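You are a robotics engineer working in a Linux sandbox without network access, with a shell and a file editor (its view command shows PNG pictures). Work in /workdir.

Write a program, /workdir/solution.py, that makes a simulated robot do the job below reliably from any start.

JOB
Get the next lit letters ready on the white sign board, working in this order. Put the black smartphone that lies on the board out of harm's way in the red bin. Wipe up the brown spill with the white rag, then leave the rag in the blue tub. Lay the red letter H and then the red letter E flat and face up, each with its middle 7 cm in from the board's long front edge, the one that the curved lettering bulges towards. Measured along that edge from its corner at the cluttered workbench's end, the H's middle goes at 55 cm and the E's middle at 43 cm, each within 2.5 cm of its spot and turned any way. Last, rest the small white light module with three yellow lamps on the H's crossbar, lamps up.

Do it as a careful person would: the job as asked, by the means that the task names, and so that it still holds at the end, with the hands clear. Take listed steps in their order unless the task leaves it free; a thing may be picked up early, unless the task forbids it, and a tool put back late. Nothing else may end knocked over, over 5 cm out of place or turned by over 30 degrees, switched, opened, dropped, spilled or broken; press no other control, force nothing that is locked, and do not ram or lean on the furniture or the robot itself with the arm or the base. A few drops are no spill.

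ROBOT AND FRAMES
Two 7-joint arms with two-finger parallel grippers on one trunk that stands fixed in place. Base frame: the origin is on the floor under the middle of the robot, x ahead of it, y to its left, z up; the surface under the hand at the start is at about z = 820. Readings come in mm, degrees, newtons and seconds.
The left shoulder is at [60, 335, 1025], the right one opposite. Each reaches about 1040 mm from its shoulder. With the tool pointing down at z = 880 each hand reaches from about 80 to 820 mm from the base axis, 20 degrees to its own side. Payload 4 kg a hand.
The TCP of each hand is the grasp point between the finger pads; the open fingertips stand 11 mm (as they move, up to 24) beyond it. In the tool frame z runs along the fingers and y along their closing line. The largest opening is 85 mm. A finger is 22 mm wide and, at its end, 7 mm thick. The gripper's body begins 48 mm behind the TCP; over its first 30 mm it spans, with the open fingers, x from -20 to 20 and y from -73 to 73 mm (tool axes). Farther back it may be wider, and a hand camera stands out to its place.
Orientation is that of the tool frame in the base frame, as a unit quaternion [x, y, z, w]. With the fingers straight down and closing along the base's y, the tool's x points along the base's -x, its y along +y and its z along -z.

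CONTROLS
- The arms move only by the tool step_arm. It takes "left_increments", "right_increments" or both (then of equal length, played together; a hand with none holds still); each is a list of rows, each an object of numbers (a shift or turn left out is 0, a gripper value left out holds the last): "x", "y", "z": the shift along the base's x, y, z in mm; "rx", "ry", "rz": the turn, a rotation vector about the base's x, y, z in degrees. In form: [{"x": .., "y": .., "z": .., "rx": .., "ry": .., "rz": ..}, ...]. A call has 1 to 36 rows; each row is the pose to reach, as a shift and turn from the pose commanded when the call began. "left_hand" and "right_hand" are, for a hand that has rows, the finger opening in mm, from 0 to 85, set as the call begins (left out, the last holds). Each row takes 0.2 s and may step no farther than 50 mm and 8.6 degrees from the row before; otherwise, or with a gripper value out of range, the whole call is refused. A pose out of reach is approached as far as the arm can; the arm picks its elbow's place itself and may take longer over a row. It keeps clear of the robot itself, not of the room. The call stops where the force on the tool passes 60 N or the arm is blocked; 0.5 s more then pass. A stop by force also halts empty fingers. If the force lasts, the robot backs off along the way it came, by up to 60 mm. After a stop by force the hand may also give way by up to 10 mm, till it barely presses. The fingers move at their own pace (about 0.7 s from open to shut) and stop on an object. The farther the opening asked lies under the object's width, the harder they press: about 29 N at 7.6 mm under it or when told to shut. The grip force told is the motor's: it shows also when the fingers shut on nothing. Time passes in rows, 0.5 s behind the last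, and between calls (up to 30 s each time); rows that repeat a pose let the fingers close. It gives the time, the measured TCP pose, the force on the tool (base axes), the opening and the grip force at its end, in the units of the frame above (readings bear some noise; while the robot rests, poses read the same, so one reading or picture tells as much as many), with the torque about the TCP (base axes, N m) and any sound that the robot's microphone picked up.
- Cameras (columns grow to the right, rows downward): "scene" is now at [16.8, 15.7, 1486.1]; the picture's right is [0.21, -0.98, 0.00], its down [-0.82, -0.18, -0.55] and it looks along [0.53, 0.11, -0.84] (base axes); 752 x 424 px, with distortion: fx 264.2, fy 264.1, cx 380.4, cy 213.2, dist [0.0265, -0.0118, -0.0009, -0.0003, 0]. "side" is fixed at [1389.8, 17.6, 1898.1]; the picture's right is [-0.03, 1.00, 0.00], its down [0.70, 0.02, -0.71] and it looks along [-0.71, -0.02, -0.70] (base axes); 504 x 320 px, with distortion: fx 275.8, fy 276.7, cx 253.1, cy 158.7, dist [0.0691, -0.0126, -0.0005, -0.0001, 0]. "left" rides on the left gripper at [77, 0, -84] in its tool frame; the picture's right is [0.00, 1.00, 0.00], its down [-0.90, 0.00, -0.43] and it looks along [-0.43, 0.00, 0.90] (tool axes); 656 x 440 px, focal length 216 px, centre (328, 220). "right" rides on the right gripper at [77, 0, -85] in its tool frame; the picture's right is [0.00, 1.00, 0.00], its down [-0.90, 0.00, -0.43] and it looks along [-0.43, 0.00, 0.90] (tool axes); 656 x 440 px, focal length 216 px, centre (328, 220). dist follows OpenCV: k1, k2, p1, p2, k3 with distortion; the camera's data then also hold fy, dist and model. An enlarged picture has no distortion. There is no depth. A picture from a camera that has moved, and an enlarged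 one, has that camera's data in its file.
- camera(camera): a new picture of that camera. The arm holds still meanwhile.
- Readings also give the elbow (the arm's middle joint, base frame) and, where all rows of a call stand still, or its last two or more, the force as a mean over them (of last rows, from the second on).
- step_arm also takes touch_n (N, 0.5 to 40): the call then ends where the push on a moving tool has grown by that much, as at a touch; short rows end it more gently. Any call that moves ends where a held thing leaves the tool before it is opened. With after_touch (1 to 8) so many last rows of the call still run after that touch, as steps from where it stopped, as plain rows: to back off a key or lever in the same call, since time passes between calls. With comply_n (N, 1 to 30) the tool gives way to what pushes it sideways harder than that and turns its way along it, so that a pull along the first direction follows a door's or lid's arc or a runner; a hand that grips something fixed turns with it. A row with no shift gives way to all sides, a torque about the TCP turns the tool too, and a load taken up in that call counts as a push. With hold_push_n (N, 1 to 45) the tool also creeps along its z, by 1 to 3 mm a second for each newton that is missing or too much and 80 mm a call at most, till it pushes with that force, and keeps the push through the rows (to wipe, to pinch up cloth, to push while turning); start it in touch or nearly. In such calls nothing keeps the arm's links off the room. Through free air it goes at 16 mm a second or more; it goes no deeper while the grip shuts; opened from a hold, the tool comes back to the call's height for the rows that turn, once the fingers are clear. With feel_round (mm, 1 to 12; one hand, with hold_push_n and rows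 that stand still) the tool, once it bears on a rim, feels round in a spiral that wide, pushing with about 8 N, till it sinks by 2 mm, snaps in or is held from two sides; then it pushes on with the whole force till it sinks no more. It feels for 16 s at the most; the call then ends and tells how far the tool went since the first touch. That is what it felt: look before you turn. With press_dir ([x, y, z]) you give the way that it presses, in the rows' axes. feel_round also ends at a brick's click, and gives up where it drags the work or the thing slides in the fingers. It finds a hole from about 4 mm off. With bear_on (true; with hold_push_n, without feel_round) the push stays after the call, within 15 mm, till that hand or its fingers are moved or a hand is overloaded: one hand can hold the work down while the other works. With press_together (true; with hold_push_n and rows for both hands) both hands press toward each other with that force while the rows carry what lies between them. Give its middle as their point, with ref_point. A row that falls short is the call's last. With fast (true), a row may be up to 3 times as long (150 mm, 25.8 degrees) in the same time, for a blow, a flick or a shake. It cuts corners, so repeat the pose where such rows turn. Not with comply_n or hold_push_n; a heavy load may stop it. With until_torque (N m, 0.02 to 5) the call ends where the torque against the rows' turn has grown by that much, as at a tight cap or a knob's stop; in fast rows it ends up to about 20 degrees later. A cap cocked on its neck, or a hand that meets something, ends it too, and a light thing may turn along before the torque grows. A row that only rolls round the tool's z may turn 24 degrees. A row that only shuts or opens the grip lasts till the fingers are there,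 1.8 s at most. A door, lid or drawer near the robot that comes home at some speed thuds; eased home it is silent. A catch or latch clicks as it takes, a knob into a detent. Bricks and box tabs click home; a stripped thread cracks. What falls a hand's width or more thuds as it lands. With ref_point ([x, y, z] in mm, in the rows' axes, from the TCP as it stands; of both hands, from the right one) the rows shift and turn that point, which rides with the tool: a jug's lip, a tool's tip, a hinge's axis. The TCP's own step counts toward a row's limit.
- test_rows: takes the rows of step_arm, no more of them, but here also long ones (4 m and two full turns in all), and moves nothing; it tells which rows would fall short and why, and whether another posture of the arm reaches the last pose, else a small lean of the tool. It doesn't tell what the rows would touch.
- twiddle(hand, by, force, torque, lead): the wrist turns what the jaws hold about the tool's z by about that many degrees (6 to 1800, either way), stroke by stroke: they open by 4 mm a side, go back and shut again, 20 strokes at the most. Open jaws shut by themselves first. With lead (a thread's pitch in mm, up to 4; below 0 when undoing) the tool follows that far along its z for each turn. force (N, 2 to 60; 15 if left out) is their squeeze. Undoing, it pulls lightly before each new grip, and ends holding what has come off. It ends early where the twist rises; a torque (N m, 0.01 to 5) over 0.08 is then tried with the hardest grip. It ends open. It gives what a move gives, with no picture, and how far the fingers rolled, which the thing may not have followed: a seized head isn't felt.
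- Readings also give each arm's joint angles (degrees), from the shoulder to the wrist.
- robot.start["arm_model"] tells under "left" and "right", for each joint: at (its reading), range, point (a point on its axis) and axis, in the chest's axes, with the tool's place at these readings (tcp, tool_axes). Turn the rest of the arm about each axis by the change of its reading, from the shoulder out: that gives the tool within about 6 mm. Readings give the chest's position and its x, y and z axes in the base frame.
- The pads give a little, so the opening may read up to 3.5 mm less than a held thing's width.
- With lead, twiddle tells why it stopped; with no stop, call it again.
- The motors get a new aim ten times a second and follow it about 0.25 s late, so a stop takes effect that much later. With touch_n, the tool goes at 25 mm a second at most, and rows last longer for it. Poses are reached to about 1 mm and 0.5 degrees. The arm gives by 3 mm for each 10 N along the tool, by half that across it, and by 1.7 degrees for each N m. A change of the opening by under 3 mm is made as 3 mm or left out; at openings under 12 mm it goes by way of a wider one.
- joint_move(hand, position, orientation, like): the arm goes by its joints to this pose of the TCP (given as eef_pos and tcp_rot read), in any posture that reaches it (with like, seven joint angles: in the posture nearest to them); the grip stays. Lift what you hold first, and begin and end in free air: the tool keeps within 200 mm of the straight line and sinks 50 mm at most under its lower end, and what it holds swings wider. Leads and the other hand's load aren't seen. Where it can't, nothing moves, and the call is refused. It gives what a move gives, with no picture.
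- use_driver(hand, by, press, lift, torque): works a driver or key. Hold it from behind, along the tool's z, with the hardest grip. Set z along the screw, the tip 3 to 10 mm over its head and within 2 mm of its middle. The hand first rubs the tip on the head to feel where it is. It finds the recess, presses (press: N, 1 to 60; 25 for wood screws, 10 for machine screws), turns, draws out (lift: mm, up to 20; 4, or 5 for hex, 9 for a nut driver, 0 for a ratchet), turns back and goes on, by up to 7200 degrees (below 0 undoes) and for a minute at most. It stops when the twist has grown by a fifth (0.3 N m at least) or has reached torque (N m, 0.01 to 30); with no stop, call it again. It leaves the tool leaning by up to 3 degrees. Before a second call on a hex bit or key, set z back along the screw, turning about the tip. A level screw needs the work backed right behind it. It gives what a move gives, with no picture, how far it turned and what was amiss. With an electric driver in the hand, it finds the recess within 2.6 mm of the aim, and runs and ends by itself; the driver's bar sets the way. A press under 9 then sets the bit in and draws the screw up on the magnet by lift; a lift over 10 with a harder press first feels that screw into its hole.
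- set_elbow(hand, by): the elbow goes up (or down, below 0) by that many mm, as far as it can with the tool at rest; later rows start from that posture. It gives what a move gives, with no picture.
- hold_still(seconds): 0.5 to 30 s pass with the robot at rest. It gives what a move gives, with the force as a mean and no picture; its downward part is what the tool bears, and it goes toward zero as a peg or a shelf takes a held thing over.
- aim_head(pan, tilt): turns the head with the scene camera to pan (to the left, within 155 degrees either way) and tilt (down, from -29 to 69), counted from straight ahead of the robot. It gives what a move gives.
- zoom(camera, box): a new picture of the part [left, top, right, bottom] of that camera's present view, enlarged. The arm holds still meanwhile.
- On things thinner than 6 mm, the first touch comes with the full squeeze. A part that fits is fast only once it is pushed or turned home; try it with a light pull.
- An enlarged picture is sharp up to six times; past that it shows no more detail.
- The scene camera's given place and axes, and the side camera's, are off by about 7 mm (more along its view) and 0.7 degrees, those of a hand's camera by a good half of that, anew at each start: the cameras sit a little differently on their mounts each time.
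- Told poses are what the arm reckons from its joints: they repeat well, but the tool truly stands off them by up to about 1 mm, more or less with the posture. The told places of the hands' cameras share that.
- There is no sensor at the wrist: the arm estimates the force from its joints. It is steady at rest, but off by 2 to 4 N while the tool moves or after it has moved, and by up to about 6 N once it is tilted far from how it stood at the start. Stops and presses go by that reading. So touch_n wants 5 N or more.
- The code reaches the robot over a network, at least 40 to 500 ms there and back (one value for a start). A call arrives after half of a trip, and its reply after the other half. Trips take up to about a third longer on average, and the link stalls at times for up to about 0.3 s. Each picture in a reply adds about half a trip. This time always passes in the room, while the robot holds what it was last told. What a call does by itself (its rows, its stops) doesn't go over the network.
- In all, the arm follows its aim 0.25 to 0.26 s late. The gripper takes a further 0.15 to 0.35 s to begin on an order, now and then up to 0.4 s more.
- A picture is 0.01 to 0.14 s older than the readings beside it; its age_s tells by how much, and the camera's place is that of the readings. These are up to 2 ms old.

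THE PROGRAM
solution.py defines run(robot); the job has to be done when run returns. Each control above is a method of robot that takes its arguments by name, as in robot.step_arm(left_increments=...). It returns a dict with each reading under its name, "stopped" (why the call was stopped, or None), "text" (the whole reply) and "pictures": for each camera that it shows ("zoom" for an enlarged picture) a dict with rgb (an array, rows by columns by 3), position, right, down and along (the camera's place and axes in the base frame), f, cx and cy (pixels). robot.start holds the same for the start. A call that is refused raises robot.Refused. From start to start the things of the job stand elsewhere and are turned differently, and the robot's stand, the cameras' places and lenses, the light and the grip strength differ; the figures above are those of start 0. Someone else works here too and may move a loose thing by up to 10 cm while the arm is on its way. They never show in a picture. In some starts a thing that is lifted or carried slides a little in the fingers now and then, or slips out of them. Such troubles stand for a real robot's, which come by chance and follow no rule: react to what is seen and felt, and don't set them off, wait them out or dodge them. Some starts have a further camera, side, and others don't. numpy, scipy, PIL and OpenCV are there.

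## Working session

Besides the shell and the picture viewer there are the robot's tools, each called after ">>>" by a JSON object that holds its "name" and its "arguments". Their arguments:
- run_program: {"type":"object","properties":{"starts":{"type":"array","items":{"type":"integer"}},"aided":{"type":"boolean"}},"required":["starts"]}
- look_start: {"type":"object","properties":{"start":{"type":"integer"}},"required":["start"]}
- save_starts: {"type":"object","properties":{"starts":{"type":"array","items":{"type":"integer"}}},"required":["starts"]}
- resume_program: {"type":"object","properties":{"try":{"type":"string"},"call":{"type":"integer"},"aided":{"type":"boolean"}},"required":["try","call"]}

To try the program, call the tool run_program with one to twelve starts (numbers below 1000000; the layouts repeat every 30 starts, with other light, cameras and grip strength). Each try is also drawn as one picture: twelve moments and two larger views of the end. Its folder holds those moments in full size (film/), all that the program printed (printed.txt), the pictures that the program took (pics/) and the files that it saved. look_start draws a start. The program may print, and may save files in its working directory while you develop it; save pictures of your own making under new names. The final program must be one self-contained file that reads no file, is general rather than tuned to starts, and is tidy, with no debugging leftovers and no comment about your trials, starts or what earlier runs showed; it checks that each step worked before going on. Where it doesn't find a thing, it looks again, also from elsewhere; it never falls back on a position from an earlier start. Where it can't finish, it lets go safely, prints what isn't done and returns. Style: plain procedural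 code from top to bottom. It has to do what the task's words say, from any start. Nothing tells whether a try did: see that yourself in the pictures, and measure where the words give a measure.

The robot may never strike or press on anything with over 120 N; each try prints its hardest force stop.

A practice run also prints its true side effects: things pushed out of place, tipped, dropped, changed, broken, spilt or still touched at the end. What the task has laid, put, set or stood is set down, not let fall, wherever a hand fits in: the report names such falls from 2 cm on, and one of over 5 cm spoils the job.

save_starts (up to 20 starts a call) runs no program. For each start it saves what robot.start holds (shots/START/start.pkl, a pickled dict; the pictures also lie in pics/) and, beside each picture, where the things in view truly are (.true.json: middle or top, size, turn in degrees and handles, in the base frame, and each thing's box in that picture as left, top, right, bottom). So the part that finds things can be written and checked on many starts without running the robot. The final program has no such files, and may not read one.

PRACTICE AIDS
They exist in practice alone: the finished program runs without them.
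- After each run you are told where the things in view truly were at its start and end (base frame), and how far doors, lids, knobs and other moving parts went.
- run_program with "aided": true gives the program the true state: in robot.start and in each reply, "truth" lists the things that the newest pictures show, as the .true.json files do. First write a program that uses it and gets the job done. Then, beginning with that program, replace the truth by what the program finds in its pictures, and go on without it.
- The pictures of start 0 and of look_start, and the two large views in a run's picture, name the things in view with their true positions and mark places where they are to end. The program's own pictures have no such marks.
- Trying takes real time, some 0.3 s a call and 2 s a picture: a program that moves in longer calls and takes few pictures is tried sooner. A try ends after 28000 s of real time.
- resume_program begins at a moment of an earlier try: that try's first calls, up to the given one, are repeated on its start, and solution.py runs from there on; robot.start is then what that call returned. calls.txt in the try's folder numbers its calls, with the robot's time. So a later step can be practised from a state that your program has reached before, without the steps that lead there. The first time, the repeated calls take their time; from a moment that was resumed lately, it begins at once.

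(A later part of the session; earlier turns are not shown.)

>>> {"name": "run_program", "arguments": {"starts": [546,547,548,549,550,551,552,553,554,555,556,573], "aided": false}}

```text
start 546: the program ran to its end; ended at 470 s after 220 calls; force stops 0; side effects: none; picture: runs/048_start546/film.png
truly, at the start (base frame, mm): black smartphone middle [681.0, 372.0, 825.0], turned -13.0 degrees; parts bin middle [602.0, 655.0, 882.0], turned -11.0 degrees; white rag middle [505.0, 198.0, 827.0], its own corners [[437.0, 193.0, 822.0], [458.0, 168.0, 821.0], [540.0, 141.0, 821.0], [508.0, 139.0, 827.0]], 52% lying open; blue plastic tub middle [670.0, 190.0, 843.0], turned -90.0 degrees; red letter h middle [292.0, 679.0, 825.0], turned -90.0 degrees; sign board top [590.0, 250.0, 820.0], turned -90.0 degrees; red letter e middle [253.0, 431.0, 825.0], turned -90.0 degrees; light module middle [335.0, 534.0, 822.0], turned 91.0 degrees; curled blue liner scrap middle [355.0, -69.0, 834.0], its own corners [[388.0, -142.0, 837.0], [385.0, -39.0, 829.0], [389.0, -37.0, 827.0], [388.0, -137.0, 837.0]], 66% lying open; self-adhesive light strip middle [484.0, -40.0, 829.0], its own corners [[452.0, -45.0, 821.0], [831.0, 95.0, 823.0], [831.0, 95.0, 829.0], [451.0, -50.0, 821.0]], 98% lying open; blue backing liner middle [485.0, -40.0, 829.0], its own corners [[412.0, -29.0, 826.0], [830.0, 96.0, 823.0], [830.0, 96.0, 829.0], [411.0, -33.0, 822.0]], 99% lying open
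truly, at the end (base frame, mm): black smartphone middle [601.0, 637.0, 829.0], turned -11.0 degrees; parts bin middle [603.0, 655.0, 883.0], turned -11.0 degrees; white rag middle [670.0, 194.0, 836.0], its own corners [[634.0, 181.0, 824.0], [655.0, 169.0, 824.0], [719.0, 170.0, 825.0], [699.0, 161.0, 826.0]], 27% lying open; blue plastic tub middle [670.0, 190.0, 843.0], turned -90.0 degrees; red letter h middle [251.0, 187.0, 826.0], turned 140.0 degrees; sign board top [590.0, 250.0, 820.0], turned -90.0 degrees; red letter e middle [249.0, 68.0, 825.0], turned 120.0 degrees; light module middle [253.0, 187.0, 833.0], turned -39.0 degrees; curled blue liner scrap middle [355.0, -69.0, 834.0], its own corners [[388.0, -142.0, 837.0], [385.0, -39.0, 829.0], [389.0, -37.0, 827.0], [388.0, -137.0, 837.0]], 66% lying open; self-adhesive light strip middle [484.0, -40.0, 829.0], its own corners [[452.0, -45.0, 821.0], [831.0, 95.0, 823.0], [831.0, 95.0, 829.0], [451.0, -50.0, 821.0]], 98% lying open; blue backing liner middle [485.0, -40.0, 829.0], its own corners [[412.0, -29.0, 826.0], [830.0, 96.0, 823.0], [830.0, 96.0, 829.0], [411.0, -33.0, 822.0]], 99% lying open
truly, parts that move: black smartphone side button slides from 0 (shut) to 1 (open) mm: -0 at the start, -0 to -0 on the way, -0 at the end
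Trouble: the H is no longer in the fingers.
Trouble: the H is no longer in the fingers.
The job is done.

start 547: the program ran to its end; ended at 425 s after 206 calls; force stops 0; side effects: none; picture: runs/048_start547/film.png
truly, at the start (base frame, mm): black smartphone middle [623.0, 336.0, 825.0], turned -114.0 degrees; parts bin middle [639.0, 766.0, 884.0], turned 150.0 degrees; white rag middle [505.0, 148.0, 827.0], its own corners [[437.0, 143.0, 822.0], [458.0, 118.0, 821.0], [540.0, 91.0, 821.0], [508.0, 89.0, 827.0]], 52% lying open; blue plastic tub middle [678.0, 163.0, 843.0], turned 100.0 degrees; red letter h middle [241.0, 632.0, 825.0], turned -90.0 degrees; sign board top [590.0, 200.0, 820.0], turned -90.0 degrees; red letter e middle [224.0, 427.0, 825.0], turned -90.0 degrees; light module middle [412.0, 304.0, 822.0], turned 73.0 degrees; blue backing liner middle [485.0, -90.0, 829.0], its own corners [[412.0, -79.0, 826.0], [830.0, 46.0, 823.0], [830.0, 46.0, 829.0], [411.0, -83.0, 822.0]], 99% lying open; self-adhesive light strip middle [484.0, -90.0, 829.0], its own corners [[452.0, -95.0, 821.0], [831.0, 45.0, 823.0], [831.0, 45.0, 829.0], [451.0, -100.0, 821.0]], 98% lying open; curled blue liner scrap middle [355.0, -119.0, 834.0], its own corners [[388.0, -192.0, 837.0], [385.0, -89.0, 829.0], [389.0, -87.0, 827.0], [388.0, -187.0, 837.0]], 66% lying open
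truly, at the end (base frame, mm): black smartphone middle [640.0, 764.0, 830.0], turned -29.0 degrees; parts bin middle [640.0, 766.0, 884.0], turned 151.0 degrees; white rag middle [675.0, 162.0, 838.0], its own corners [[626.0, 137.0, 843.0], [650.0, 131.0, 824.0], [702.0, 127.0, 824.0], [692.0, 123.0, 833.0]], 26% lying open; blue plastic tub middle [678.0, 163.0, 843.0], turned 100.0 degrees; red letter h middle [249.0, 140.0, 825.0], turned -140.0 degrees; sign board top [590.0, 200.0, 820.0], turned -90.0 degrees; red letter e middle [250.0, 20.0, 825.0], turned 60.0 degrees; light module middle [248.0, 140.0, 832.0], turned 40.0 degrees; curled blue liner scrap middle [355.0, -119.0, 834.0], its own corners [[388.0, -192.0, 837.0], [385.0, -89.0, 829.0], [389.0, -87.0, 827.0], [388.0, -187.0, 837.0]], 66% lying open; self-adhesive light strip middle [484.0, -90.0, 829.0], its own corners [[452.0, -95.0, 821.0], [831.0, 45.0, 823.0], [831.0, 45.0, 829.0], [451.0, -100.0, 821.0]], 98% lying open; blue backing liner middle [485.0, -90.0, 829.0], its own corners [[412.0, -79.0, 826.0], [830.0, 46.0, 823.0], [830.0, 46.0, 829.0], [411.0, -83.0, 822.0]], 99% lying open
truly, parts that move: black smartphone side button slides from 0 (shut) to 1 (open) mm: -0 at the start, -0 to -0 on the way, -0 at the end
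Trouble: the E is no longer in the fingers.
The job is done.

start 548: the program ran to its end; ended at 330 s after 167 calls; force stops 0; side effects: none; picture: runs/048_start548/film.png
truly, at the start (base frame, mm): black smartphone middle [649.0, 462.0, 825.0], turned -88.0 degrees; parts bin middle [682.0, 745.0, 882.0], turned 154.0 degrees; white rag middle [505.0, 248.0, 827.0], its own corners [[437.0, 243.0, 822.0], [458.0, 218.0, 821.0], [540.0, 191.0, 821.0], [508.0, 189.0, 827.0]], 52% lying open; blue plastic tub middle [674.0, 309.0, 843.0], turned 39.0 degrees; red letter h middle [278.0, 708.0, 825.0], turned -90.0 degrees; sign board top [590.0, 300.0, 820.0], turned -90.0 degrees; red letter e middle [259.0, 431.0, 826.0], turned -90.0 degrees; light module middle [423.0, 359.0, 822.0], turned 61.0 degrees; blue backing liner middle [485.0, 10.0, 829.0], its own corners [[412.0, 21.0, 826.0], [830.0, 146.0, 823.0], [830.0, 146.0, 829.0], [411.0, 17.0, 822.0]], 99% lying open; self-adhesive light strip middle [484.0, 10.0, 829.0], its own corners [[452.0, 5.0, 821.0], [831.0, 145.0, 823.0], [831.0, 145.0, 829.0], [451.0, 0.0, 821.0]], 98% lying open; curled blue liner scrap middle [355.0, -19.0, 834.0], its own corners [[388.0, -92.0, 837.0], [385.0, 11.0, 829.0], [389.0, 13.0, 827.0], [388.0, -87.0, 837.0]], 66% lying open
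truly, at the end (base frame, mm): black smartphone middle [686.0, 750.0, 829.0], turned -26.0 degrees; parts bin middle [681.0, 745.0, 883.0], turned 154.0 degrees; white rag middle [673.0, 315.0, 836.0], its own corners [[616.0, 311.0, 848.0], [629.0, 294.0, 824.0], [689.0, 282.0, 825.0], [681.0, 272.0, 826.0]], 29% lying open; blue plastic tub middle [674.0, 309.0, 843.0], turned 39.0 degrees; red letter h middle [248.0, 239.0, 826.0], turned -121.0 degrees; sign board top [590.0, 300.0, 820.0], turned -90.0 degrees; red letter e middle [248.0, 117.0, 825.0], turned -140.0 degrees; light module middle [247.0, 239.0, 833.0], turned 60.0 degrees; curled blue liner scrap middle [355.0, -19.0, 834.0], its own corners [[388.0, -92.0, 837.0], [385.0, 11.0, 829.0], [389.0, 13.0, 827.0], [388.0, -87.0, 837.0]], 66% lying open; self-adhesive light strip middle [484.0, 10.0, 829.0], its own corners [[452.0, 5.0, 821.0], [831.0, 145.0, 823.0], [831.0, 145.0, 829.0], [451.0, 0.0, 821.0]], 98% lying open; blue backing liner middle [485.0, 10.0, 829.0], its own corners [[412.0, 21.0, 826.0], [830.0, 146.0, 823.0], [830.0, 146.0, 829.0], [411.0, 17.0, 822.0]], 99% lying open
truly, parts that move: black smartphone side button slides from 0 (shut) to 1 (open) mm: -0 at the start, -0 to -0 on the way, -0 at the end
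The job is done.

start 549: the program ran to its end; ended at 448 s after 210 calls; force stops 0; side effects: none; picture: runs/048_start549/film.png
truly, at the start (base frame, mm): black smartphone middle [648.0, 576.0, 825.0], turned 102.0 degrees; parts bin middle [696.0, 845.0, 883.0], turned -22.0 degrees; white rag middle [505.0, 298.0, 827.0], its own corners [[437.0, 293.0, 822.0], [458.0, 268.0, 821.0], [540.0, 241.0, 821.0], [508.0, 239.0, 827.0]], 52% lying open; blue plastic tub middle [670.0, 290.0, 843.0], turned -90.0 degrees; red letter h middle [243.0, 647.0, 825.0], turned -90.0 degrees; sign board top [590.0, 350.0, 820.0], turned -90.0 degrees; red letter e middle [221.0, 414.0, 825.0], turned -90.0 degrees; light module middle [272.0, 548.0, 822.0], turned -29.0 degrees; curled blue liner scrap middle [355.0, 31.0, 834.0], its own corners [[388.0, -42.0, 837.0], [385.0, 61.0, 829.0], [389.0, 63.0, 827.0], [388.0, -37.0, 837.0]], 66% lying open; blue backing liner middle [485.0, 60.0, 829.0], its own corners [[412.0, 71.0, 826.0], [830.0, 196.0, 823.0], [830.0, 196.0, 829.0], [411.0, 67.0, 822.0]], 99% lying open; self-adhesive light strip middle [484.0, 60.0, 829.0], its own corners [[452.0, 55.0, 821.0], [831.0, 195.0, 823.0], [831.0, 195.0, 829.0], [451.0, 50.0, 821.0]], 98% lying open
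truly, at the end (base frame, mm): black smartphone middle [689.0, 823.0, 829.0], turned 158.0 degrees; parts bin middle [695.0, 844.0, 883.0], turned -22.0 degrees; white rag middle [669.0, 293.0, 838.0], its own corners [[610.0, 281.0, 857.0], [626.0, 272.0, 834.0], [701.0, 270.0, 824.0], [678.0, 262.0, 825.0]], 27% lying open; blue plastic tub middle [670.0, 290.0, 843.0], turned -90.0 degrees; red letter h middle [251.0, 290.0, 826.0], turned -100.0 degrees; sign board top [590.0, 350.0, 820.0], turned -90.0 degrees; red letter e middle [248.0, 169.0, 825.0], turned -130.0 degrees; light module middle [250.0, 289.0, 833.0], turned -100.0 degrees; curled blue liner scrap middle [355.0, 31.0, 834.0], its own corners [[388.0, -42.0, 837.0], [385.0, 61.0, 829.0], [389.0, 63.0, 827.0], [388.0, -37.0, 837.0]], 66% lying open; self-adhesive light strip middle [484.0, 60.0, 829.0], its own corners [[452.0, 55.0, 821.0], [831.0, 195.0, 823.0], [831.0, 195.0, 829.0], [451.0, 50.0, 821.0]], 98% lying open; blue backing liner middle [485.0, 60.0, 829.0], its own corners [[412.0, 71.0, 826.0], [830.0, 196.0, 823.0], [830.0, 196.0, 829.0], [411.0, 67.0, 822.0]], 99% lying open
truly, parts that move: black smartphone side button slides from 0 (shut) to 1 (open) mm: -0 at the start, -0 to -0 on the way, -0 at the end
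The job is done.

start 550: the program ran to its end; ended at 416 s after 208 calls; force stops 0; side effects: none; picture: runs/048_start550/film.png
truly, at the start (base frame, mm): black smartphone middle [660.0, 557.0, 825.0], turned 120.0 degrees; parts bin middle [877.0, 750.0, 882.0], turned -20.0 degrees; white rag middle [505.0, 248.0, 827.0], its own corners [[437.0, 243.0, 822.0], [458.0, 218.0, 821.0], [540.0, 191.0, 821.0], [508.0, 189.0, 827.0]], 52% lying open; blue plastic tub middle [644.0, 319.0, 843.0], turned 96.0 degrees; red letter h middle [276.0, 733.0, 825.0], turned -90.0 degrees; sign board top [590.0, 300.0, 820.0], turned -90.0 degrees; red letter e middle [250.0, 526.0, 825.0], turned -90.0 degrees; light module middle [201.0, 454.0, 822.0], turned -44.0 degrees; curled blue liner scrap middle [355.0, -19.0, 834.0], its own corners [[388.0, -92.0, 837.0], [385.0, 11.0, 829.0], [389.0, 13.0, 827.0], [388.0, -87.0, 837.0]], 66% lying open; blue backing liner middle [485.0, 10.0, 829.0], its own corners [[412.0, 21.0, 826.0], [830.0, 146.0, 823.0], [830.0, 146.0, 829.0], [411.0, 17.0, 822.0]], 99% lying open; self-adhesive light strip middle [484.0, 10.0, 829.0], its own corners [[452.0, 5.0, 821.0], [831.0, 145.0, 823.0], [831.0, 145.0, 829.0], [451.0, 1.0, 821.0]], 98% lying open
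truly, at the end (base frame, mm): black smartphone middle [874.0, 730.0, 829.0], turned 159.0 degrees; parts bin middle [879.0, 750.0, 883.0], turned -21.0 degrees; white rag middle [644.0, 317.0, 836.0], its own corners [[590.0, 321.0, 825.0], [606.0, 295.0, 824.0], [671.0, 300.0, 824.0], [659.0, 277.0, 825.0]], 29% lying open; blue plastic tub middle [644.0, 319.0, 843.0], turned 95.0 degrees; red letter h middle [248.0, 237.0, 826.0], turned -120.0 degrees; sign board top [590.0, 300.0, 820.0], turned -90.0 degrees; red letter e middle [247.0, 117.0, 825.0], turned -140.0 degrees; light module middle [247.0, 238.0, 833.0], turned -120.0 degrees; curled blue liner scrap middle [355.0, -19.0, 834.0], its own corners [[388.0, -92.0, 837.0], [385.0, 11.0, 829.0], [389.0, 13.0, 827.0], [388.0, -87.0, 837.0]], 66% lying open; self-adhesive light strip middle [484.0, 10.0, 829.0], its own corners [[452.0, 5.0, 821.0], [831.0, 145.0, 823.0], [831.0, 145.0, 829.0], [451.0, 1.0, 821.0]], 98% lying open; blue backing liner middle [485.0, 10.0, 829.0], its own corners [[412.0, 21.0, 826.0], [830.0, 146.0, 823.0], [830.0, 146.0, 829.0], [411.0, 17.0, 822.0]], 99% lying open
truly, parts that move: black smartphone side button slides from 0 (shut) to 1 (open) mm: -0 at the start, -0 to -0 on the way, -0 at the end
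The job is done.

start 551: the program ran to its end; ended at 410 s after 204 calls; force stops 0; side effects: none; picture: runs/048_start551/film.png
truly, at the start (base frame, mm): black smartphone middle [642.0, 477.0, 825.0], turned -112.0 degrees; parts bin middle [637.0, 752.0, 883.0], turned -65.0 degrees; white rag middle [455.0, 198.0, 827.0], its own corners [[387.0, 193.0, 822.0], [408.0, 168.0, 821.0], [490.0, 141.0, 821.0], [458.0, 139.0, 827.0]], 52% lying open; blue plastic tub middle [610.0, 194.0, 843.0], turned 11.0 degrees; red letter h middle [240.0, 732.0, 825.0], turned -90.0 degrees; sign board top [540.0, 250.0, 820.0], turned -90.0 degrees; red letter e middle [203.0, 453.0, 825.0], turned -90.0 degrees; light module middle [349.0, 365.0, 822.0], turned 121.0 degrees; blue backing liner middle [435.0, -40.0, 829.0], its own corners [[362.0, -29.0, 826.0], [780.0, 96.0, 823.0], [780.0, 96.0, 829.0], [361.0, -33.0, 822.0]], 99% lying open; self-adhesive light strip middle [434.0, -40.0, 829.0], its own corners [[402.0, -45.0, 821.0], [781.0, 95.0, 823.0], [781.0, 95.0, 829.0], [401.0, -50.0, 821.0]], 98% lying open; curled blue liner scrap middle [305.0, -69.0, 834.0], its own corners [[338.0, -142.0, 837.0], [335.0, -39.0, 829.0], [339.0, -37.0, 827.0], [338.0, -137.0, 837.0]], 66% lying open
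truly, at the end (base frame, mm): black smartphone middle [623.0, 742.0, 829.0], turned -64.0 degrees; parts bin middle [638.0, 750.0, 883.0], turned -64.0 degrees; white rag middle [609.0, 201.0, 838.0], its own corners [[564.0, 187.0, 824.0], [583.0, 171.0, 828.0], [651.0, 171.0, 825.0], [626.0, 166.0, 824.0]], 26% lying open; blue plastic tub middle [610.0, 194.0, 843.0], turned 11.0 degrees; red letter h middle [199.0, 186.0, 825.0], turned -140.0 degrees; sign board top [540.0, 250.0, 820.0], turned -90.0 degrees; red letter e middle [199.0, 66.0, 825.0], turned 110.0 degrees; light module middle [198.0, 185.0, 832.0], turned -140.0 degrees; curled blue liner scrap middle [305.0, -69.0, 834.0], its own corners [[338.0, -142.0, 837.0], [335.0, -39.0, 829.0], [339.0, -37.0, 827.0], [338.0, -137.0, 837.0]], 66% lying open; self-adhesive light strip middle [434.0, -40.0, 829.0], its own corners [[402.0, -45.0, 821.0], [781.0, 95.0, 823.0], [781.0, 95.0, 829.0], [401.0, -50.0, 821.0]], 98% lying open; blue backing liner middle [435.0, -40.0, 829.0], its own corners [[362.0, -29.0, 826.0], [780.0, 96.0, 823.0], [780.0, 96.0, 829.0], [361.0, -33.0, 822.0]], 99% lying open
truly, parts that move: black smartphone side button slides from 0 (shut) to 1 (open) mm: -0 at the start, -0 to -0 on the way, -0 at the end
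The job is done.

start 552: the program ran to its end; ended at 420 s after 189 calls; force stops 0; side effects: none; picture: runs/048_start552/film.png
truly, at the start (base frame, mm): black smartphone middle [664.0, 565.0, 825.0], turned 177.0 degrees; parts bin middle [477.0, 719.0, 884.0], turned 75.0 degrees; white rag middle [505.0, 298.0, 827.0], its own corners [[437.0, 293.0, 822.0], [458.0, 268.0, 821.0], [540.0, 241.0, 821.0], [508.0, 239.0, 827.0]], 52% lying open; blue plastic tub middle [704.0, 353.0, 843.0], turned 12.0 degrees; red letter h middle [260.0, 756.0, 825.0], turned -90.0 degrees; sign board top [590.0, 350.0, 820.0], turned -90.0 degrees; red letter e middle [220.0, 672.0, 825.0], turned -90.0 degrees; light module middle [584.0, 439.0, 822.0], turned -153.0 degrees; curled blue liner scrap middle [355.0, 31.0, 834.0], its own corners [[388.0, -42.0, 837.0], [385.0, 61.0, 829.0], [389.0, 63.0, 827.0], [388.0, -37.0, 837.0]], 66% lying open; blue backing liner middle [485.0, 60.0, 829.0], its own corners [[412.0, 71.0, 826.0], [830.0, 196.0, 823.0], [830.0, 196.0, 829.0], [411.0, 67.0, 822.0]], 99% lying open; self-adhesive light strip middle [484.0, 60.0, 829.0], its own corners [[452.0, 55.0, 821.0], [831.0, 195.0, 823.0], [831.0, 195.0, 829.0], [451.0, 50.0, 821.0]], 98% lying open
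truly, at the end (base frame, mm): black smartphone middle [483.0, 719.0, 830.0], turned 76.0 degrees; parts bin middle [477.0, 720.0, 884.0], turned 76.0 degrees; white rag middle [697.0, 355.0, 838.0], its own corners [[644.0, 344.0, 856.0], [657.0, 336.0, 829.0], [716.0, 320.0, 824.0], [708.0, 323.0, 828.0]], 24% lying open; blue plastic tub middle [704.0, 353.0, 843.0], turned 12.0 degrees; red letter h middle [245.0, 290.0, 826.0], turned 80.0 degrees; sign board top [590.0, 350.0, 820.0], turned -90.0 degrees; red letter e middle [248.0, 169.0, 825.0], turned 50.0 degrees; light module middle [245.0, 291.0, 833.0], turned 80.0 degrees; curled blue liner scrap middle [355.0, 31.0, 834.0], its own corners [[388.0, -42.0, 837.0], [385.0, 61.0, 829.0], [389.0, 63.0, 827.0], [388.0, -37.0, 837.0]], 66% lying open; self-adhesive light strip middle [484.0, 60.0, 829.0], its own corners [[452.0, 55.0, 821.0], [831.0, 195.0, 823.0], [831.0, 195.0, 829.0], [451.0, 50.0, 821.0]], 98% lying open; blue backing liner middle [485.0, 60.0, 829.0], its own corners [[412.0, 71.0, 826.0], [830.0, 196.0, 823.0], [830.0, 196.0, 829.0], [411.0, 67.0, 822.0]], 99% lying open
truly, parts that move: black smartphone side button slides from 0 (shut) to 1 (open) mm: -0 at the start, -0 to -0 on the way, -0 at the end
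The job is done.

start 553: the program ran to its end; ended at 537 s after 262 calls; force stops 0; side effects: none; picture: runs/048_start553/film.png
truly, at the start (base frame, mm): black smartphone middle [665.0, 470.0, 825.0], turned 4.0 degrees; parts bin middle [557.0, 792.0, 883.0], turned -164.0 degrees; white rag middle [505.0, 298.0, 827.0], its own corners [[437.0, 293.0, 822.0], [458.0, 268.0, 821.0], [540.0, 241.0, 821.0], [508.0, 239.0, 827.0]], 52% lying open; blue plastic tub middle [670.0, 290.0, 843.0], turned -90.0 degrees; red letter h middle [279.0, 753.0, 825.0], turned -90.0 degrees; sign board top [590.0, 350.0, 820.0], turned -90.0 degrees; red letter e middle [229.0, 566.0, 825.0], turned -90.0 degrees; light module middle [318.0, 618.0, 822.0], turned -9.0 degrees; curled blue liner scrap middle [355.0, 31.0, 834.0], its own corners [[388.0, -42.0, 837.0], [385.0, 61.0, 829.0], [389.0, 63.0, 827.0], [388.0, -37.0, 837.0]], 66% lying open; blue backing liner middle [485.0, 60.0, 829.0], its own corners [[412.0, 71.0, 826.0], [830.0, 196.0, 823.0], [830.0, 196.0, 829.0], [411.0, 67.0, 822.0]], 99% lying open; self-adhesive light strip middle [484.0, 60.0, 829.0], its own corners [[452.0, 55.0, 821.0], [831.0, 195.0, 823.0], [831.0, 195.0, 829.0], [451.0, 50.0, 821.0]], 98% lying open
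truly, at the end (base frame, mm): black smartphone middle [558.0, 793.0, 830.0], turned 16.0 degrees; parts bin middle [557.0, 792.0, 883.0], turned -164.0 degrees; white rag middle [669.0, 295.0, 835.0], its own corners [[611.0, 284.0, 854.0], [628.0, 273.0, 829.0], [704.0, 262.0, 825.0], [675.0, 257.0, 824.0]], 29% lying open; blue plastic tub middle [670.0, 290.0, 843.0], turned -90.0 degrees; red letter h middle [249.0, 292.0, 826.0], turned -101.0 degrees; sign board top [590.0, 350.0, 820.0], turned -90.0 degrees; red letter e middle [249.0, 171.0, 825.0], turned -130.0 degrees; light module middle [249.0, 292.0, 833.0], turned -101.0 degrees; curled blue liner scrap middle [355.0, 31.0, 834.0], its own corners [[388.0, -42.0, 837.0], [385.0, 61.0, 829.0], [389.0, 63.0, 827.0], [388.0, -37.0, 837.0]], 66% lying open; self-adhesive light strip middle [484.0, 60.0, 829.0], its own corners [[452.0, 55.0, 821.0], [831.0, 195.0, 823.0], [831.0, 195.0, 829.0], [451.0, 50.0, 821.0]], 98% lying open; blue backing liner middle [485.0, 60.0, 829.0], its own corners [[412.0, 71.0, 826.0], [830.0, 196.0, 823.0], [830.0, 196.0, 829.0], [411.0, 67.0, 822.0]], 99% lying open
truly, parts that move: black smartphone side button slides from 0 (shut) to 1 (open) mm: -0 at the start, -0 to -0 on the way, -0 at the end
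Trouble: the E is no longer in the fingers.
Trouble: the E is no longer in the fingers.
Trouble: the module is no longer in the fingers.
Trouble: the module is no longer in the fingers.
The job is done.

start 554: the program ran to its end; ended at 381 s after 204 calls; force stops 0; side effects: none; picture: runs/048_start554/film.png
truly, at the start (base frame, mm): black smartphone middle [621.0, 427.0, 825.0], turned -73.0 degrees; parts bin middle [525.0, 614.0, 883.0], turned -105.0 degrees; white rag middle [505.0, 198.0, 827.0], its own corners [[437.0, 193.0, 822.0], [458.0, 168.0, 821.0], [540.0, 141.0, 821.0], [508.0, 139.0, 827.0]], 52% lying open; blue plastic tub middle [661.0, 193.0, 843.0], turned 96.0 degrees; red letter h middle [297.0, 640.0, 825.0], turned -90.0 degrees; sign board top [590.0, 250.0, 820.0], turned -90.0 degrees; red letter e middle [242.0, 497.0, 825.0], turned -90.0 degrees; light module middle [426.0, 273.0, 822.0], turned 172.0 degrees; curled blue liner scrap middle [355.0, -69.0, 834.0], its own corners [[388.0, -142.0, 837.0], [385.0, -39.0, 829.0], [389.0, -37.0, 827.0], [388.0, -137.0, 837.0]], 66% lying open; self-adhesive light strip middle [484.0, -40.0, 829.0], its own corners [[452.0, -45.0, 821.0], [831.0, 95.0, 823.0], [831.0, 95.0, 829.0], [451.0, -50.0, 821.0]], 98% lying open; blue backing liner middle [485.0, -40.0, 829.0], its own corners [[412.0, -29.0, 826.0], [830.0, 96.0, 823.0], [830.0, 96.0, 829.0], [411.0, -33.0, 822.0]], 99% lying open
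truly, at the end (base frame, mm): black smartphone middle [510.0, 616.0, 830.0], turned -105.0 degrees; parts bin middle [525.0, 613.0, 883.0], turned -105.0 degrees; white rag middle [655.0, 194.0, 836.0], its own corners [[613.0, 164.0, 838.0], [639.0, 162.0, 830.0], [689.0, 175.0, 824.0], [678.0, 160.0, 824.0]], 27% lying open; blue plastic tub middle [661.0, 193.0, 843.0], turned 96.0 degrees; red letter h middle [247.0, 191.0, 826.0], turned -130.0 degrees; sign board top [590.0, 250.0, 820.0], turned -90.0 degrees; red letter e middle [247.0, 68.0, 825.0], turned -130.0 degrees; light module middle [247.0, 190.0, 833.0], turned -129.0 degrees; curled blue liner scrap middle [355.0, -69.0, 834.0], its own corners [[388.0, -142.0, 837.0], [385.0, -39.0, 829.0], [389.0, -37.0, 827.0], [388.0, -137.0, 837.0]], 66% lying open; self-adhesive light strip middle [484.0, -40.0, 829.0], its own corners [[452.0, -45.0, 821.0], [831.0, 95.0, 823.0], [831.0, 95.0, 829.0], [451.0, -50.0, 821.0]], 98% lying open; blue backing liner middle [485.0, -40.0, 829.0], its own corners [[412.0, -29.0, 826.0], [830.0, 96.0, 823.0], [830.0, 96.0, 829.0], [411.0, -33.0, 822.0]], 99% lying open
truly, parts that move: black smartphone side button slides from 0 (shut) to 1 (open) mm: -0 at the start, -0 to -0 on the way, -0 at the end
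Trouble: the phone is no longer in the fingers.
Trouble: the phone is no longer in the fingers.
The job is done.

start 555: the program ran to its end; ended at 685 s after 454 calls; force stops 0; side effects: none; picture: runs/048_start555/film.png
truly, at the start (base frame, mm): black smartphone middle [717.0, 274.0, 825.0], turned -120.0 degrees; parts bin middle [937.0, 580.0, 882.0], turned 111.0 degrees; white rag middle [555.0, 98.0, 827.0], its own corners [[487.0, 93.0, 822.0], [508.0, 68.0, 821.0], [590.0, 41.0, 821.0], [558.0, 39.0, 827.0]], 52% lying open; blue plastic tub middle [732.0, 74.0, 843.0], turned -173.0 degrees; red letter h middle [347.0, 514.0, 825.0], turned -90.0 degrees; sign board top [640.0, 150.0, 820.0], turned -90.0 degrees; red letter e middle [288.0, 256.0, 825.0], turned -90.0 degrees; light module middle [241.0, 177.0, 822.0], turned -116.0 degrees; curled blue liner scrap middle [405.0, -169.0, 834.0], its own corners [[438.0, -242.0, 837.0], [435.0, -139.0, 829.0], [439.0, -137.0, 827.0], [438.0, -237.0, 837.0]], 66% lying open; blue backing liner middle [535.0, -140.0, 829.0], its own corners [[462.0, -129.0, 826.0], [880.0, -4.0, 823.0], [880.0, -4.0, 829.0], [461.0, -133.0, 822.0]], 99% lying open; self-adhesive light strip middle [534.0, -140.0, 829.0], its own corners [[502.0, -145.0, 821.0], [881.0, -5.0, 823.0], [881.0, -5.0, 829.0], [501.0, -150.0, 821.0]], 98% lying open
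truly, at the end (base frame, mm): black smartphone middle [948.0, 583.0, 829.0], turned -68.0 degrees; parts bin middle [940.0, 581.0, 883.0], turned 112.0 degrees; white rag middle [730.0, 76.0, 838.0], its own corners [[678.0, 75.0, 824.0], [697.0, 56.0, 824.0], [765.0, 43.0, 824.0], [752.0, 45.0, 824.0]], 23% lying open; blue plastic tub middle [732.0, 74.0, 843.0], turned -173.0 degrees; red letter h middle [430.0, 35.0, 826.0], turned -135.0 degrees; sign board top [640.0, 150.0, 820.0], turned -90.0 degrees; red letter e middle [296.0, -35.0, 825.0], turned 110.0 degrees; light module middle [419.0, 56.0, 833.0], turned 5.0 degrees; curled blue liner scrap middle [405.0, -169.0, 834.0], its own corners [[438.0, -242.0, 837.0], [435.0, -139.0, 829.0], [439.0, -137.0, 827.0], [438.0, -237.0, 837.0]], 66% lying open; self-adhesive light strip middle [534.0, -140.0, 829.0], its own corners [[502.0, -145.0, 821.0], [881.0, -5.0, 823.0], [881.0, -5.0, 829.0], [501.0, -150.0, 821.0]], 98% lying open; blue backing liner middle [535.0, -140.0, 829.0], its own corners [[462.0, -129.0, 826.0], [880.0, -4.0, 823.0], [880.0, -4.0, 829.0], [461.0, -133.0, 822.0]], 99% lying open
truly, parts that move: black smartphone side button slides from 0 (shut) to 1 (open) mm: -0 at the start, -0 to -0 on the way, -0 at the end
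Trouble: the H is no longer in the fingers.
Trouble: the module is no longer in the fingers.
Trouble: the hand finds no way to the module.
Trouble: the hand finds no way to the module.
Trouble: the hand finds no way to the module.
Trouble: the hand finds no way to the module.
Not done: rest the module on the H.

start 556: the program ran to its end; ended at 358 s after 187 calls; force stops 0; side effects: none; picture: runs/048_start556/film.png
truly, at the start (base frame, mm): black smartphone middle [613.0, 315.0, 825.0], turned 102.0 degrees; parts bin middle [657.0, 695.0, 882.0], turned 96.0 degrees; white rag middle [505.0, 148.0, 827.0], its own corners [[437.0, 143.0, 822.0], [458.0, 118.0, 821.0], [540.0, 91.0, 821.0], [508.0, 89.0, 827.0]], 52% lying open; blue plastic tub middle [666.0, 154.0, 843.0], turned 98.0 degrees; red letter h middle [280.0, 567.0, 825.0], turned -90.0 degrees; sign board top [590.0, 200.0, 820.0], turned -90.0 degrees; red letter e middle [256.0, 307.0, 826.0], turned -90.0 degrees; light module middle [499.0, 462.0, 822.0], turned 142.0 degrees; curled blue liner scrap middle [355.0, -119.0, 834.0], its own corners [[388.0, -192.0, 837.0], [385.0, -89.0, 829.0], [389.0, -87.0, 827.0], [388.0, -187.0, 837.0]], 66% lying open; self-adhesive light strip middle [484.0, -90.0, 829.0], its own corners [[452.0, -95.0, 821.0], [831.0, 45.0, 823.0], [831.0, 45.0, 829.0], [451.0, -99.0, 821.0]], 98% lying open; blue backing liner middle [485.0, -90.0, 829.0], its own corners [[412.0, -79.0, 826.0], [830.0, 46.0, 823.0], [830.0, 46.0, 829.0], [411.0, -83.0, 822.0]], 99% lying open
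truly, at the end (base frame, mm): black smartphone middle [655.0, 697.0, 829.0], turned 96.0 degrees; parts bin middle [657.0, 696.0, 883.0], turned 96.0 degrees; white rag middle [667.0, 159.0, 837.0], its own corners [[612.0, 143.0, 831.0], [634.0, 130.0, 827.0], [718.0, 134.0, 831.0], [691.0, 123.0, 825.0]], 28% lying open; blue plastic tub middle [666.0, 154.0, 843.0], turned 98.0 degrees; red letter h middle [249.0, 141.0, 825.0], turned -140.0 degrees; sign board top [590.0, 200.0, 820.0], turned -90.0 degrees; red letter e middle [248.0, 21.0, 825.0], turned -130.0 degrees; light module middle [248.0, 142.0, 832.0], turned -140.0 degrees; curled blue liner scrap middle [355.0, -119.0, 834.0], its own corners [[388.0, -192.0, 837.0], [385.0, -89.0, 829.0], [389.0, -87.0, 827.0], [388.0, -187.0, 837.0]], 66% lying open; self-adhesive light strip middle [484.0, -90.0, 829.0], its own corners [[452.0, -95.0, 821.0], [831.0, 45.0, 823.0], [831.0, 45.0, 829.0], [451.0, -99.0, 821.0]], 98% lying open; blue backing liner middle [485.0, -90.0, 829.0], its own corners [[412.0, -79.0, 826.0], [830.0, 46.0, 823.0], [830.0, 46.0, 829.0], [411.0, -83.0, 822.0]], 99% lying open
truly, parts that move: black smartphone side button slides from 0 (shut) to 1 (open) mm: -0 at the start, -0 to -0 on the way, -0 at the end
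The job is done.

start 573: the program ran to its end; ended at 414 s after 218 calls; force stops 0; side effects: none; picture: runs/048_start573/film.png
truly, at the start (base frame, mm): black smartphone middle [702.0, 438.0, 825.0], turned 34.0 degrees; parts bin middle [628.0, 725.0, 882.0], turned -38.0 degrees; white rag middle [505.0, 248.0, 827.0], its own corners [[437.0, 243.0, 822.0], [458.0, 218.0, 821.0], [540.0, 191.0, 821.0], [508.0, 189.0, 827.0]], 52% lying open; blue plastic tub middle [670.0, 240.0, 843.0], turned -90.0 degrees; red letter h middle [280.0, 671.0, 825.0], turned -90.0 degrees; sign board top [590.0, 300.0, 820.0], turned -90.0 degrees; red letter e middle [226.0, 429.0, 825.0], turned -90.0 degrees; light module middle [319.0, 490.0, 822.0], turned 118.0 degrees; curled blue liner scrap middle [355.0, -19.0, 834.0], its own corners [[388.0, -92.0, 837.0], [385.0, 11.0, 829.0], [389.0, 13.0, 827.0], [388.0, -87.0, 837.0]], 66% lying open; blue backing liner middle [485.0, 10.0, 829.0], its own corners [[412.0, 21.0, 826.0], [830.0, 146.0, 823.0], [830.0, 146.0, 829.0], [411.0, 17.0, 822.0]], 99% lying open; self-adhesive light strip middle [484.0, 10.0, 829.0], its own corners [[452.0, 5.0, 821.0], [831.0, 145.0, 823.0], [831.0, 145.0, 829.0], [451.0, 1.0, 821.0]], 98% lying open
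truly, at the end (base frame, mm): black smartphone middle [612.0, 707.0, 829.0], turned 142.0 degrees; parts bin middle [627.0, 726.0, 883.0], turned -38.0 degrees; white rag middle [668.0, 243.0, 836.0], its own corners [[611.0, 238.0, 851.0], [624.0, 219.0, 826.0], [683.0, 213.0, 835.0], [678.0, 207.0, 825.0]], 30% lying open; blue plastic tub middle [670.0, 240.0, 843.0], turned -90.0 degrees; red letter h middle [248.0, 242.0, 826.0], turned -120.0 degrees; sign board top [590.0, 300.0, 820.0], turned -90.0 degrees; red letter e middle [249.0, 121.0, 825.0], turned -140.0 degrees; light module middle [247.0, 243.0, 833.0], turned 60.0 degrees; curled blue liner scrap middle [355.0, -19.0, 834.0], its own corners [[388.0, -92.0, 837.0], [385.0, 11.0, 829.0], [389.0, 13.0, 827.0], [388.0, -87.0, 837.0]], 66% lying open; self-adhesive light strip middle [484.0, 10.0, 829.0], its own corners [[452.0, 5.0, 821.0], [831.0, 145.0, 823.0], [831.0, 145.0, 829.0], [451.0, 1.0, 821.0]], 98% lying open; blue backing liner middle [485.0, 10.0, 829.0], its own corners [[412.0, 21.0, 826.0], [830.0, 146.0, 823.0], [830.0, 146.0, 829.0], [411.0, 17.0, 822.0]], 99% lying open
truly, parts that move: black smartphone side button slides from 0 (shut) to 1 (open) mm: -0 at the start, -0 to -0 on the way, -0 at the end
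Trouble: the E is no longer in the fingers.
Trouble: the module is no longer in the fingers.
The job is done.
```

View /workdir/runs/048_start555/film.png

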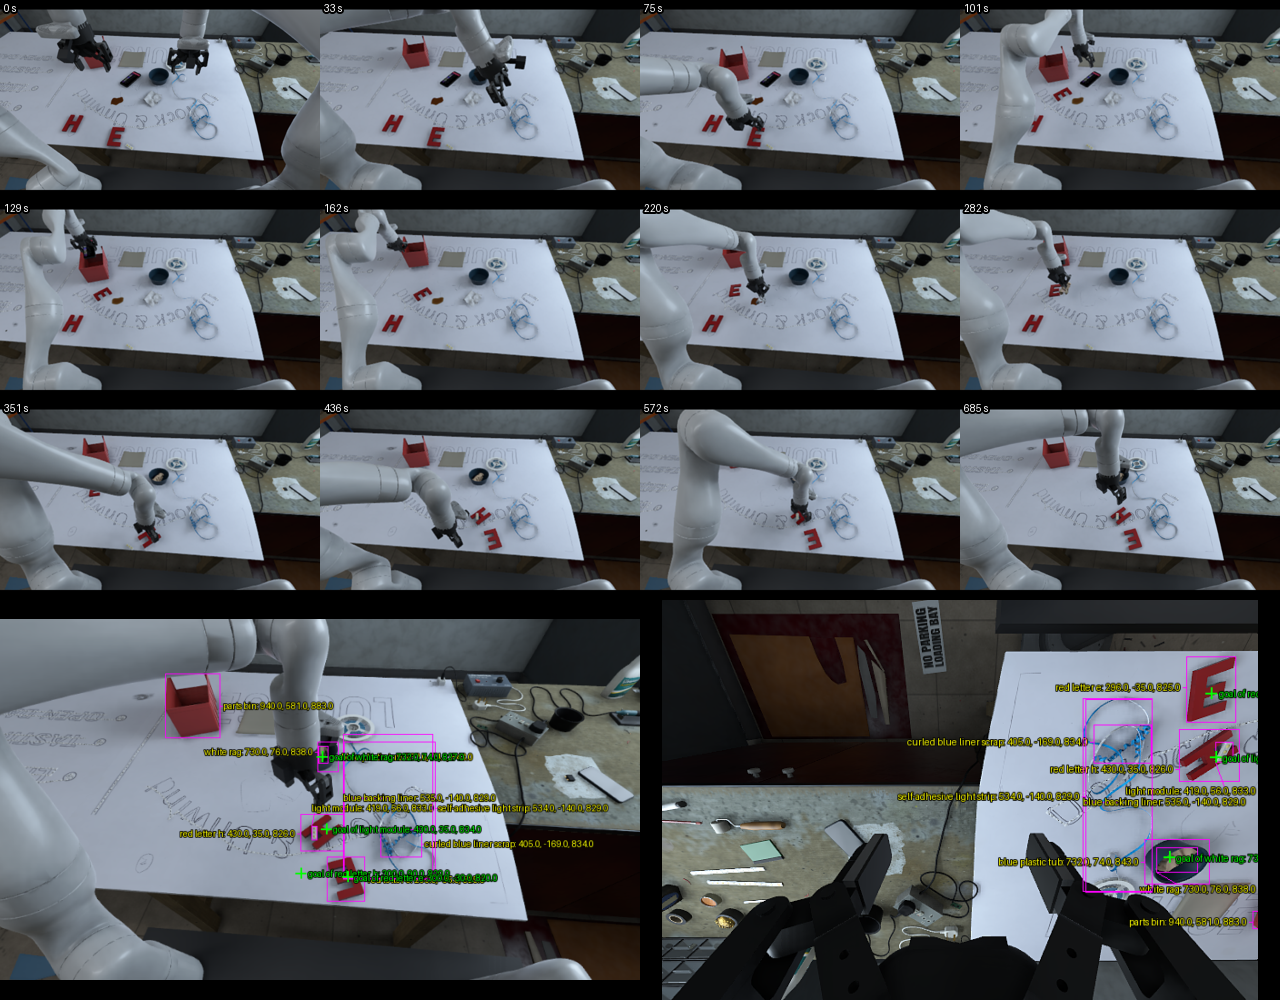

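```bash
cd /workdir/runs/048_start555; cp /workdir/solution.py /workdir/dev/final_v7.py; cp -r /workdir/dev/parts /workdir/dev/parts_v7; ls; cat printed.txt; head -3 calls.txt; ls pics | wc -l; ls /workdir/dev
```

```text
calls.txt
film
film.png
pics
printed.txt
solution.py
Trouble: the H is no longer in the fingers.
Trouble: the module is no longer in the fingers.
Trouble: the hand finds no way to the module.
Trouble: the hand finds no way to the module.
Trouble: the hand finds no way to the module.
Trouble: the hand finds no way to the module.
Not done: rest the module on the H.
1 4.6 s step_arm
2 13.9 s joint_move
3 14.7 s step_arm
294
base.py
binmeas.py
build.py
calib.py
col.py
data.py
dry.new
dry.new2
dry.out
dry.py
dry2.py
ed.py
endview.py
exp1.py
exp2.py
final_v6.py
final_v7.py
finalview.py
fix1.py
fix10.py
fix11.py
fix12.py
fix13.py
fix2.py
fix3.py
fix4.py
fix5.py
fix6.py
fix7.py
fix8.py
fix9.py
geo.py
grid.py
hook2.py
hook3.py
hook4.py
hook5.py
hook6.py
hook7.py
hook_rag.py
lay.py
lobe.py
m1.png
m2.png
maps.pkl
mc.py
meas2.py
mkresume.py
mont.py
parts
parts_old
parts_v1
parts_v2
parts_v3
parts_v4
parts_v5
parts_v6
parts_v7
plotlay.py
probe.py
res.py
short.py
show.py
st.py
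summ.py
t2.py
t3.py
t4.py
t5.py
t7.py
t8.py
tail.py
tp.py
tph.pkl
tph.py
trest.py
tv.out
tv.py
tw.py
```

```bash
cd /workdir/runs/048_start555; awk '$2>325 && $2<480' calls.txt | paste -sd' ' | fold -w 200; ls pics | head -400 | tail -200 | paste -sd' ' | fold -w 200; cat /workdir/dev/mont.py
```

```text
164 325.5 s step_arm 165 328.9 s step_arm 166 330.6 s step_arm 167 330.7 s camera 168 332.0 s step_arm 169 332.1 s camera 170 334.0 s step_arm 171 334.1 s camera 172 336.4 s step_arm 173 336.5 s camer
a 174 337.8 s step_arm 175 337.9 s camera 176 338.8 s step_arm 177 341.1 s step_arm 178 341.8 s step_arm 179 341.9 s camera 180 343.9 s step_arm 181 346.1 s step_arm 182 347.8 s step_arm 183 349.1 s s
tep_arm 184 350.9 s step_arm 185 352.4 s step_arm 186 352.5 s camera 187 356.6 s step_arm 188 356.7 s camera 189 358.2 s step_arm 190 358.2 s camera 191 359.7 s step_arm 192 359.8 s camera 193 361.1 s
 step_arm 194 363.6 s step_arm 195 364.4 s step_arm 196 364.4 s camera 197 366.2 s step_arm 198 371.6 s step_arm 199 372.6 s step_arm 200 374.3 s step_arm 201 375.5 s step_arm 202 377.3 s step_arm 203
 381.3 s step_arm 204 381.3 s camera 205 383.0 s step_arm 206 383.0 s camera 207 384.5 s step_arm 208 384.6 s camera 209 387.0 s step_arm 210 387.1 s camera 211 390.1 s step_arm 212 390.2 s camera 213
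 391.9 s step_arm 214 392.0 s camera 215 393.3 s step_arm 216 395.5 s step_arm 217 396.2 s step_arm 218 396.3 s camera 219 397.7 s step_arm 220 402.5 s step_arm 221 404.1 s hold_still 222 405.4 s step
_arm 223 408.4 s step_arm 224 412.1 s step_arm 225 412.2 s camera 226 413.8 s step_arm 227 413.9 s camera 228 415.7 s step_arm 229 415.8 s camera 230 417.6 s step_arm 231 417.6 s camera 232 419.0 s st
ep_arm 233 419.0 s camera 234 420.1 s step_arm 235 422.4 s step_arm 236 423.2 s step_arm 237 423.2 s camera 238 425.2 s step_arm 239 427.5 s step_arm 240 429.0 s step_arm 241 430.2 s step_arm 242 432.
0 s step_arm 243 433.5 s step_arm 244 433.6 s camera 245 434.5 s step_arm 246 434.6 s camera 247 436.4 s step_arm 248 436.5 s camera 249 440.0 s step_arm 250 440.1 s camera 251 443.3 s step_arm 252 44
3.4 s camera 253 444.7 s step_arm 254 444.8 s camera 255 445.6 s step_arm 256 447.9 s step_arm 257 448.7 s step_arm 258 448.8 s camera 259 450.7 s step_arm 260 453.0 s step_arm 261 454.8 s step_arm 26
2 455.9 s step_arm 263 457.7 s step_arm 264 459.3 s step_arm 265 459.3 s camera 266 460.9 s step_arm 267 460.9 s camera 268 462.9 s step_arm 269 462.9 s camera 270 465.2 s step_arm 271 465.3 s camera 
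272 468.4 s step_arm 273 468.5 s camera 274 469.7 s step_arm 275 471.9 s step_arm 276 473.5 s step_arm 277 473.5 s camera 278 475.2 s step_arm 279 475.2 s camera 280 477.3 s step_arm 281 477.4 s camer
a 282 479.4 s step_arm 283 479.4 s camera
185_left.json 185_left.png 187_left.json 187_left.png 192_left.json 192_left.png 199_left.json 199_left.png 202_left.json 202_left.png 204_left.json 204_left.png 206_left.json 206_left.png 208_left.js
on 208_left.png 212_left.json 212_left.png 220_left.json 220_left.png 222_left.json 222_left.png 224_left.json 224_left.png 226_left.json 226_left.png 230_left.json 230_left.png 239_left.json 239_left
.png 241_left.json 241_left.png 243_left.json 243_left.png 245_left.json 245_left.png 247_left.json 247_left.png 250_left.json 250_left.png 254_left.json 254_left.png 261_left.json 261_left.png 264_le
ft.json 264_left.png 266_left.json 266_left.png 268_left.json 268_left.png 270_left.json 270_left.png 274_left.json 274_left.png 281_left.json 281_left.png 283_left.json 283_left.png 286_left.json 286
_left.png 288_left.json 288_left.png 290_left.json 290_left.png 292_left.json 292_left.png 296_left.json 296_left.png 303_left.json 303_left.png 306_left.json 306_left.png 308_left.json 308_left.png 3
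10_left.json 310_left.png 312_left.json 312_left.png 316_left.json 316_left.png 318_left.json 318_left.png 320_left.json 320_left.png 322_left.json 322_left.png 324_left.json 324_left.png 328_left.jso
n 328_left.png 336_left.json 336_left.png 338_left.json 338_left.png 340_left.json 340_left.png 342_left.json 342_left.png 344_left.json 344_left.png 346_left.json 346_left.png 350_left.json 350_left.
png 358_left.json 358_left.png 360_left.json 360_left.png 362_left.json 362_left.png 364_left.json 364_left.png 366_left.json 366_left.png 370_left.json 370_left.png 372_left.json 372_left.png 374_lef
t.json 374_left.png 376_left.json 376_left.png 379_left.json 379_left.png 383_left.json 383_left.png 390_left.json 390_left.png 392_left.json 392_left.png 394_left.json 394_left.png 396_left.json 396_
left.png 398_left.json 398_left.png 400_left.json 400_left.png 405_left.json 405_left.png 412_left.json 412_left.png 414_left.json 414_left.png 416_left.json 416_left.png 418_left.json 418_left.png 42
0_left.json 420_left.png 424_left.json 424_left.png 426_left.json 426_left.png 428_left.json 428_left.png 431_left.json 431_left.png 433_left.json 433_left.png 437_left.json 437_left.png 444_left.json
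 444_left.png 446_left.json 446_left.png 448_left.json 448_left.png 450_left.json 450_left.png 452_left.json 452_left.png 454_left.json 454_left.png 458_left.json 458_left.png 466_left.json 466_left.p
ng 468_left.json 468_left.png 470_left.json 470_left.png 472_left.json 472_left.png 474_left.json 474_left.png 478_left.json 478_left.png 480_left.json 480_left.png 482_left.json 482_left.png 484_left
.json 484_left.png 486_left.json 486_left.png 491_left.json 491_left.png 498_left.json 498_left.png
import pickle, sys, numpy as np, cv2
cam=sys.argv[1]; ns=[int(a) for a in sys.argv[3:]]
ims=[]
for n in ns:
    s=pickle.load(open(f'shots/{n}/start.pkl','rb'))
    im=s['pictures'][cam]['rgb'][:,:,::-1].copy()
    cv2.putText(im,str(n),(5,25),0,0.9,(0,255,0),2)
    ims.append(im)
while len(ims)%2: ims.append(ims[0]*0)
cv2.imwrite(sys.argv[2],np.vstack([np.hstack(ims[i:i+2]) for i in range(0,len(ims),2)]))
```

```bash
cd /workdir/runs/048_start555; cat > /workdir/dev/sheet.py <<'E'
import sys, cv2, numpy as np, glob, os
run, lo, hi = sys.argv[1], float(sys.argv[2]), float(sys.argv[3])
d = glob.glob(f'/workdir/runs/{run}*')[0]
calls=[l.split() for l in open(d+'/calls.txt')]
cams=[(int(c[0]),float(c[1])) for c in calls if c[3]=='camera']
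pics=sorted(glob.glob(d+'/pics/*_left.png'))
pics=pics[len(pics)-len(cams):]
ims=[]
for (n,t),p in zip(cams,pics):
    if lo<=t<=hi:
        im=cv2.imread(p)[0:330,128:528].copy()
        im=cv2.resize(im,None,fx=0.8,fy=0.8,interpolation=cv2.INTER_AREA)
        cv2.putText(im,f'{n} {t:.0f}s {os.path.basename(p)[:3]}',(5,18),0,0.55,(0,160,0),2)
        ims.append(im)
while len(ims)%5: ims.append(ims[0]*0)
cv2.imwrite('/workdir/dev/m1.png',np.vstack([np.hstack(ims[i:i+5]) for i in range(0,len(ims),5)]))
E
python3 /workdir/dev/sheet.py 048_start555 380 480
```

```text
(no output)
```

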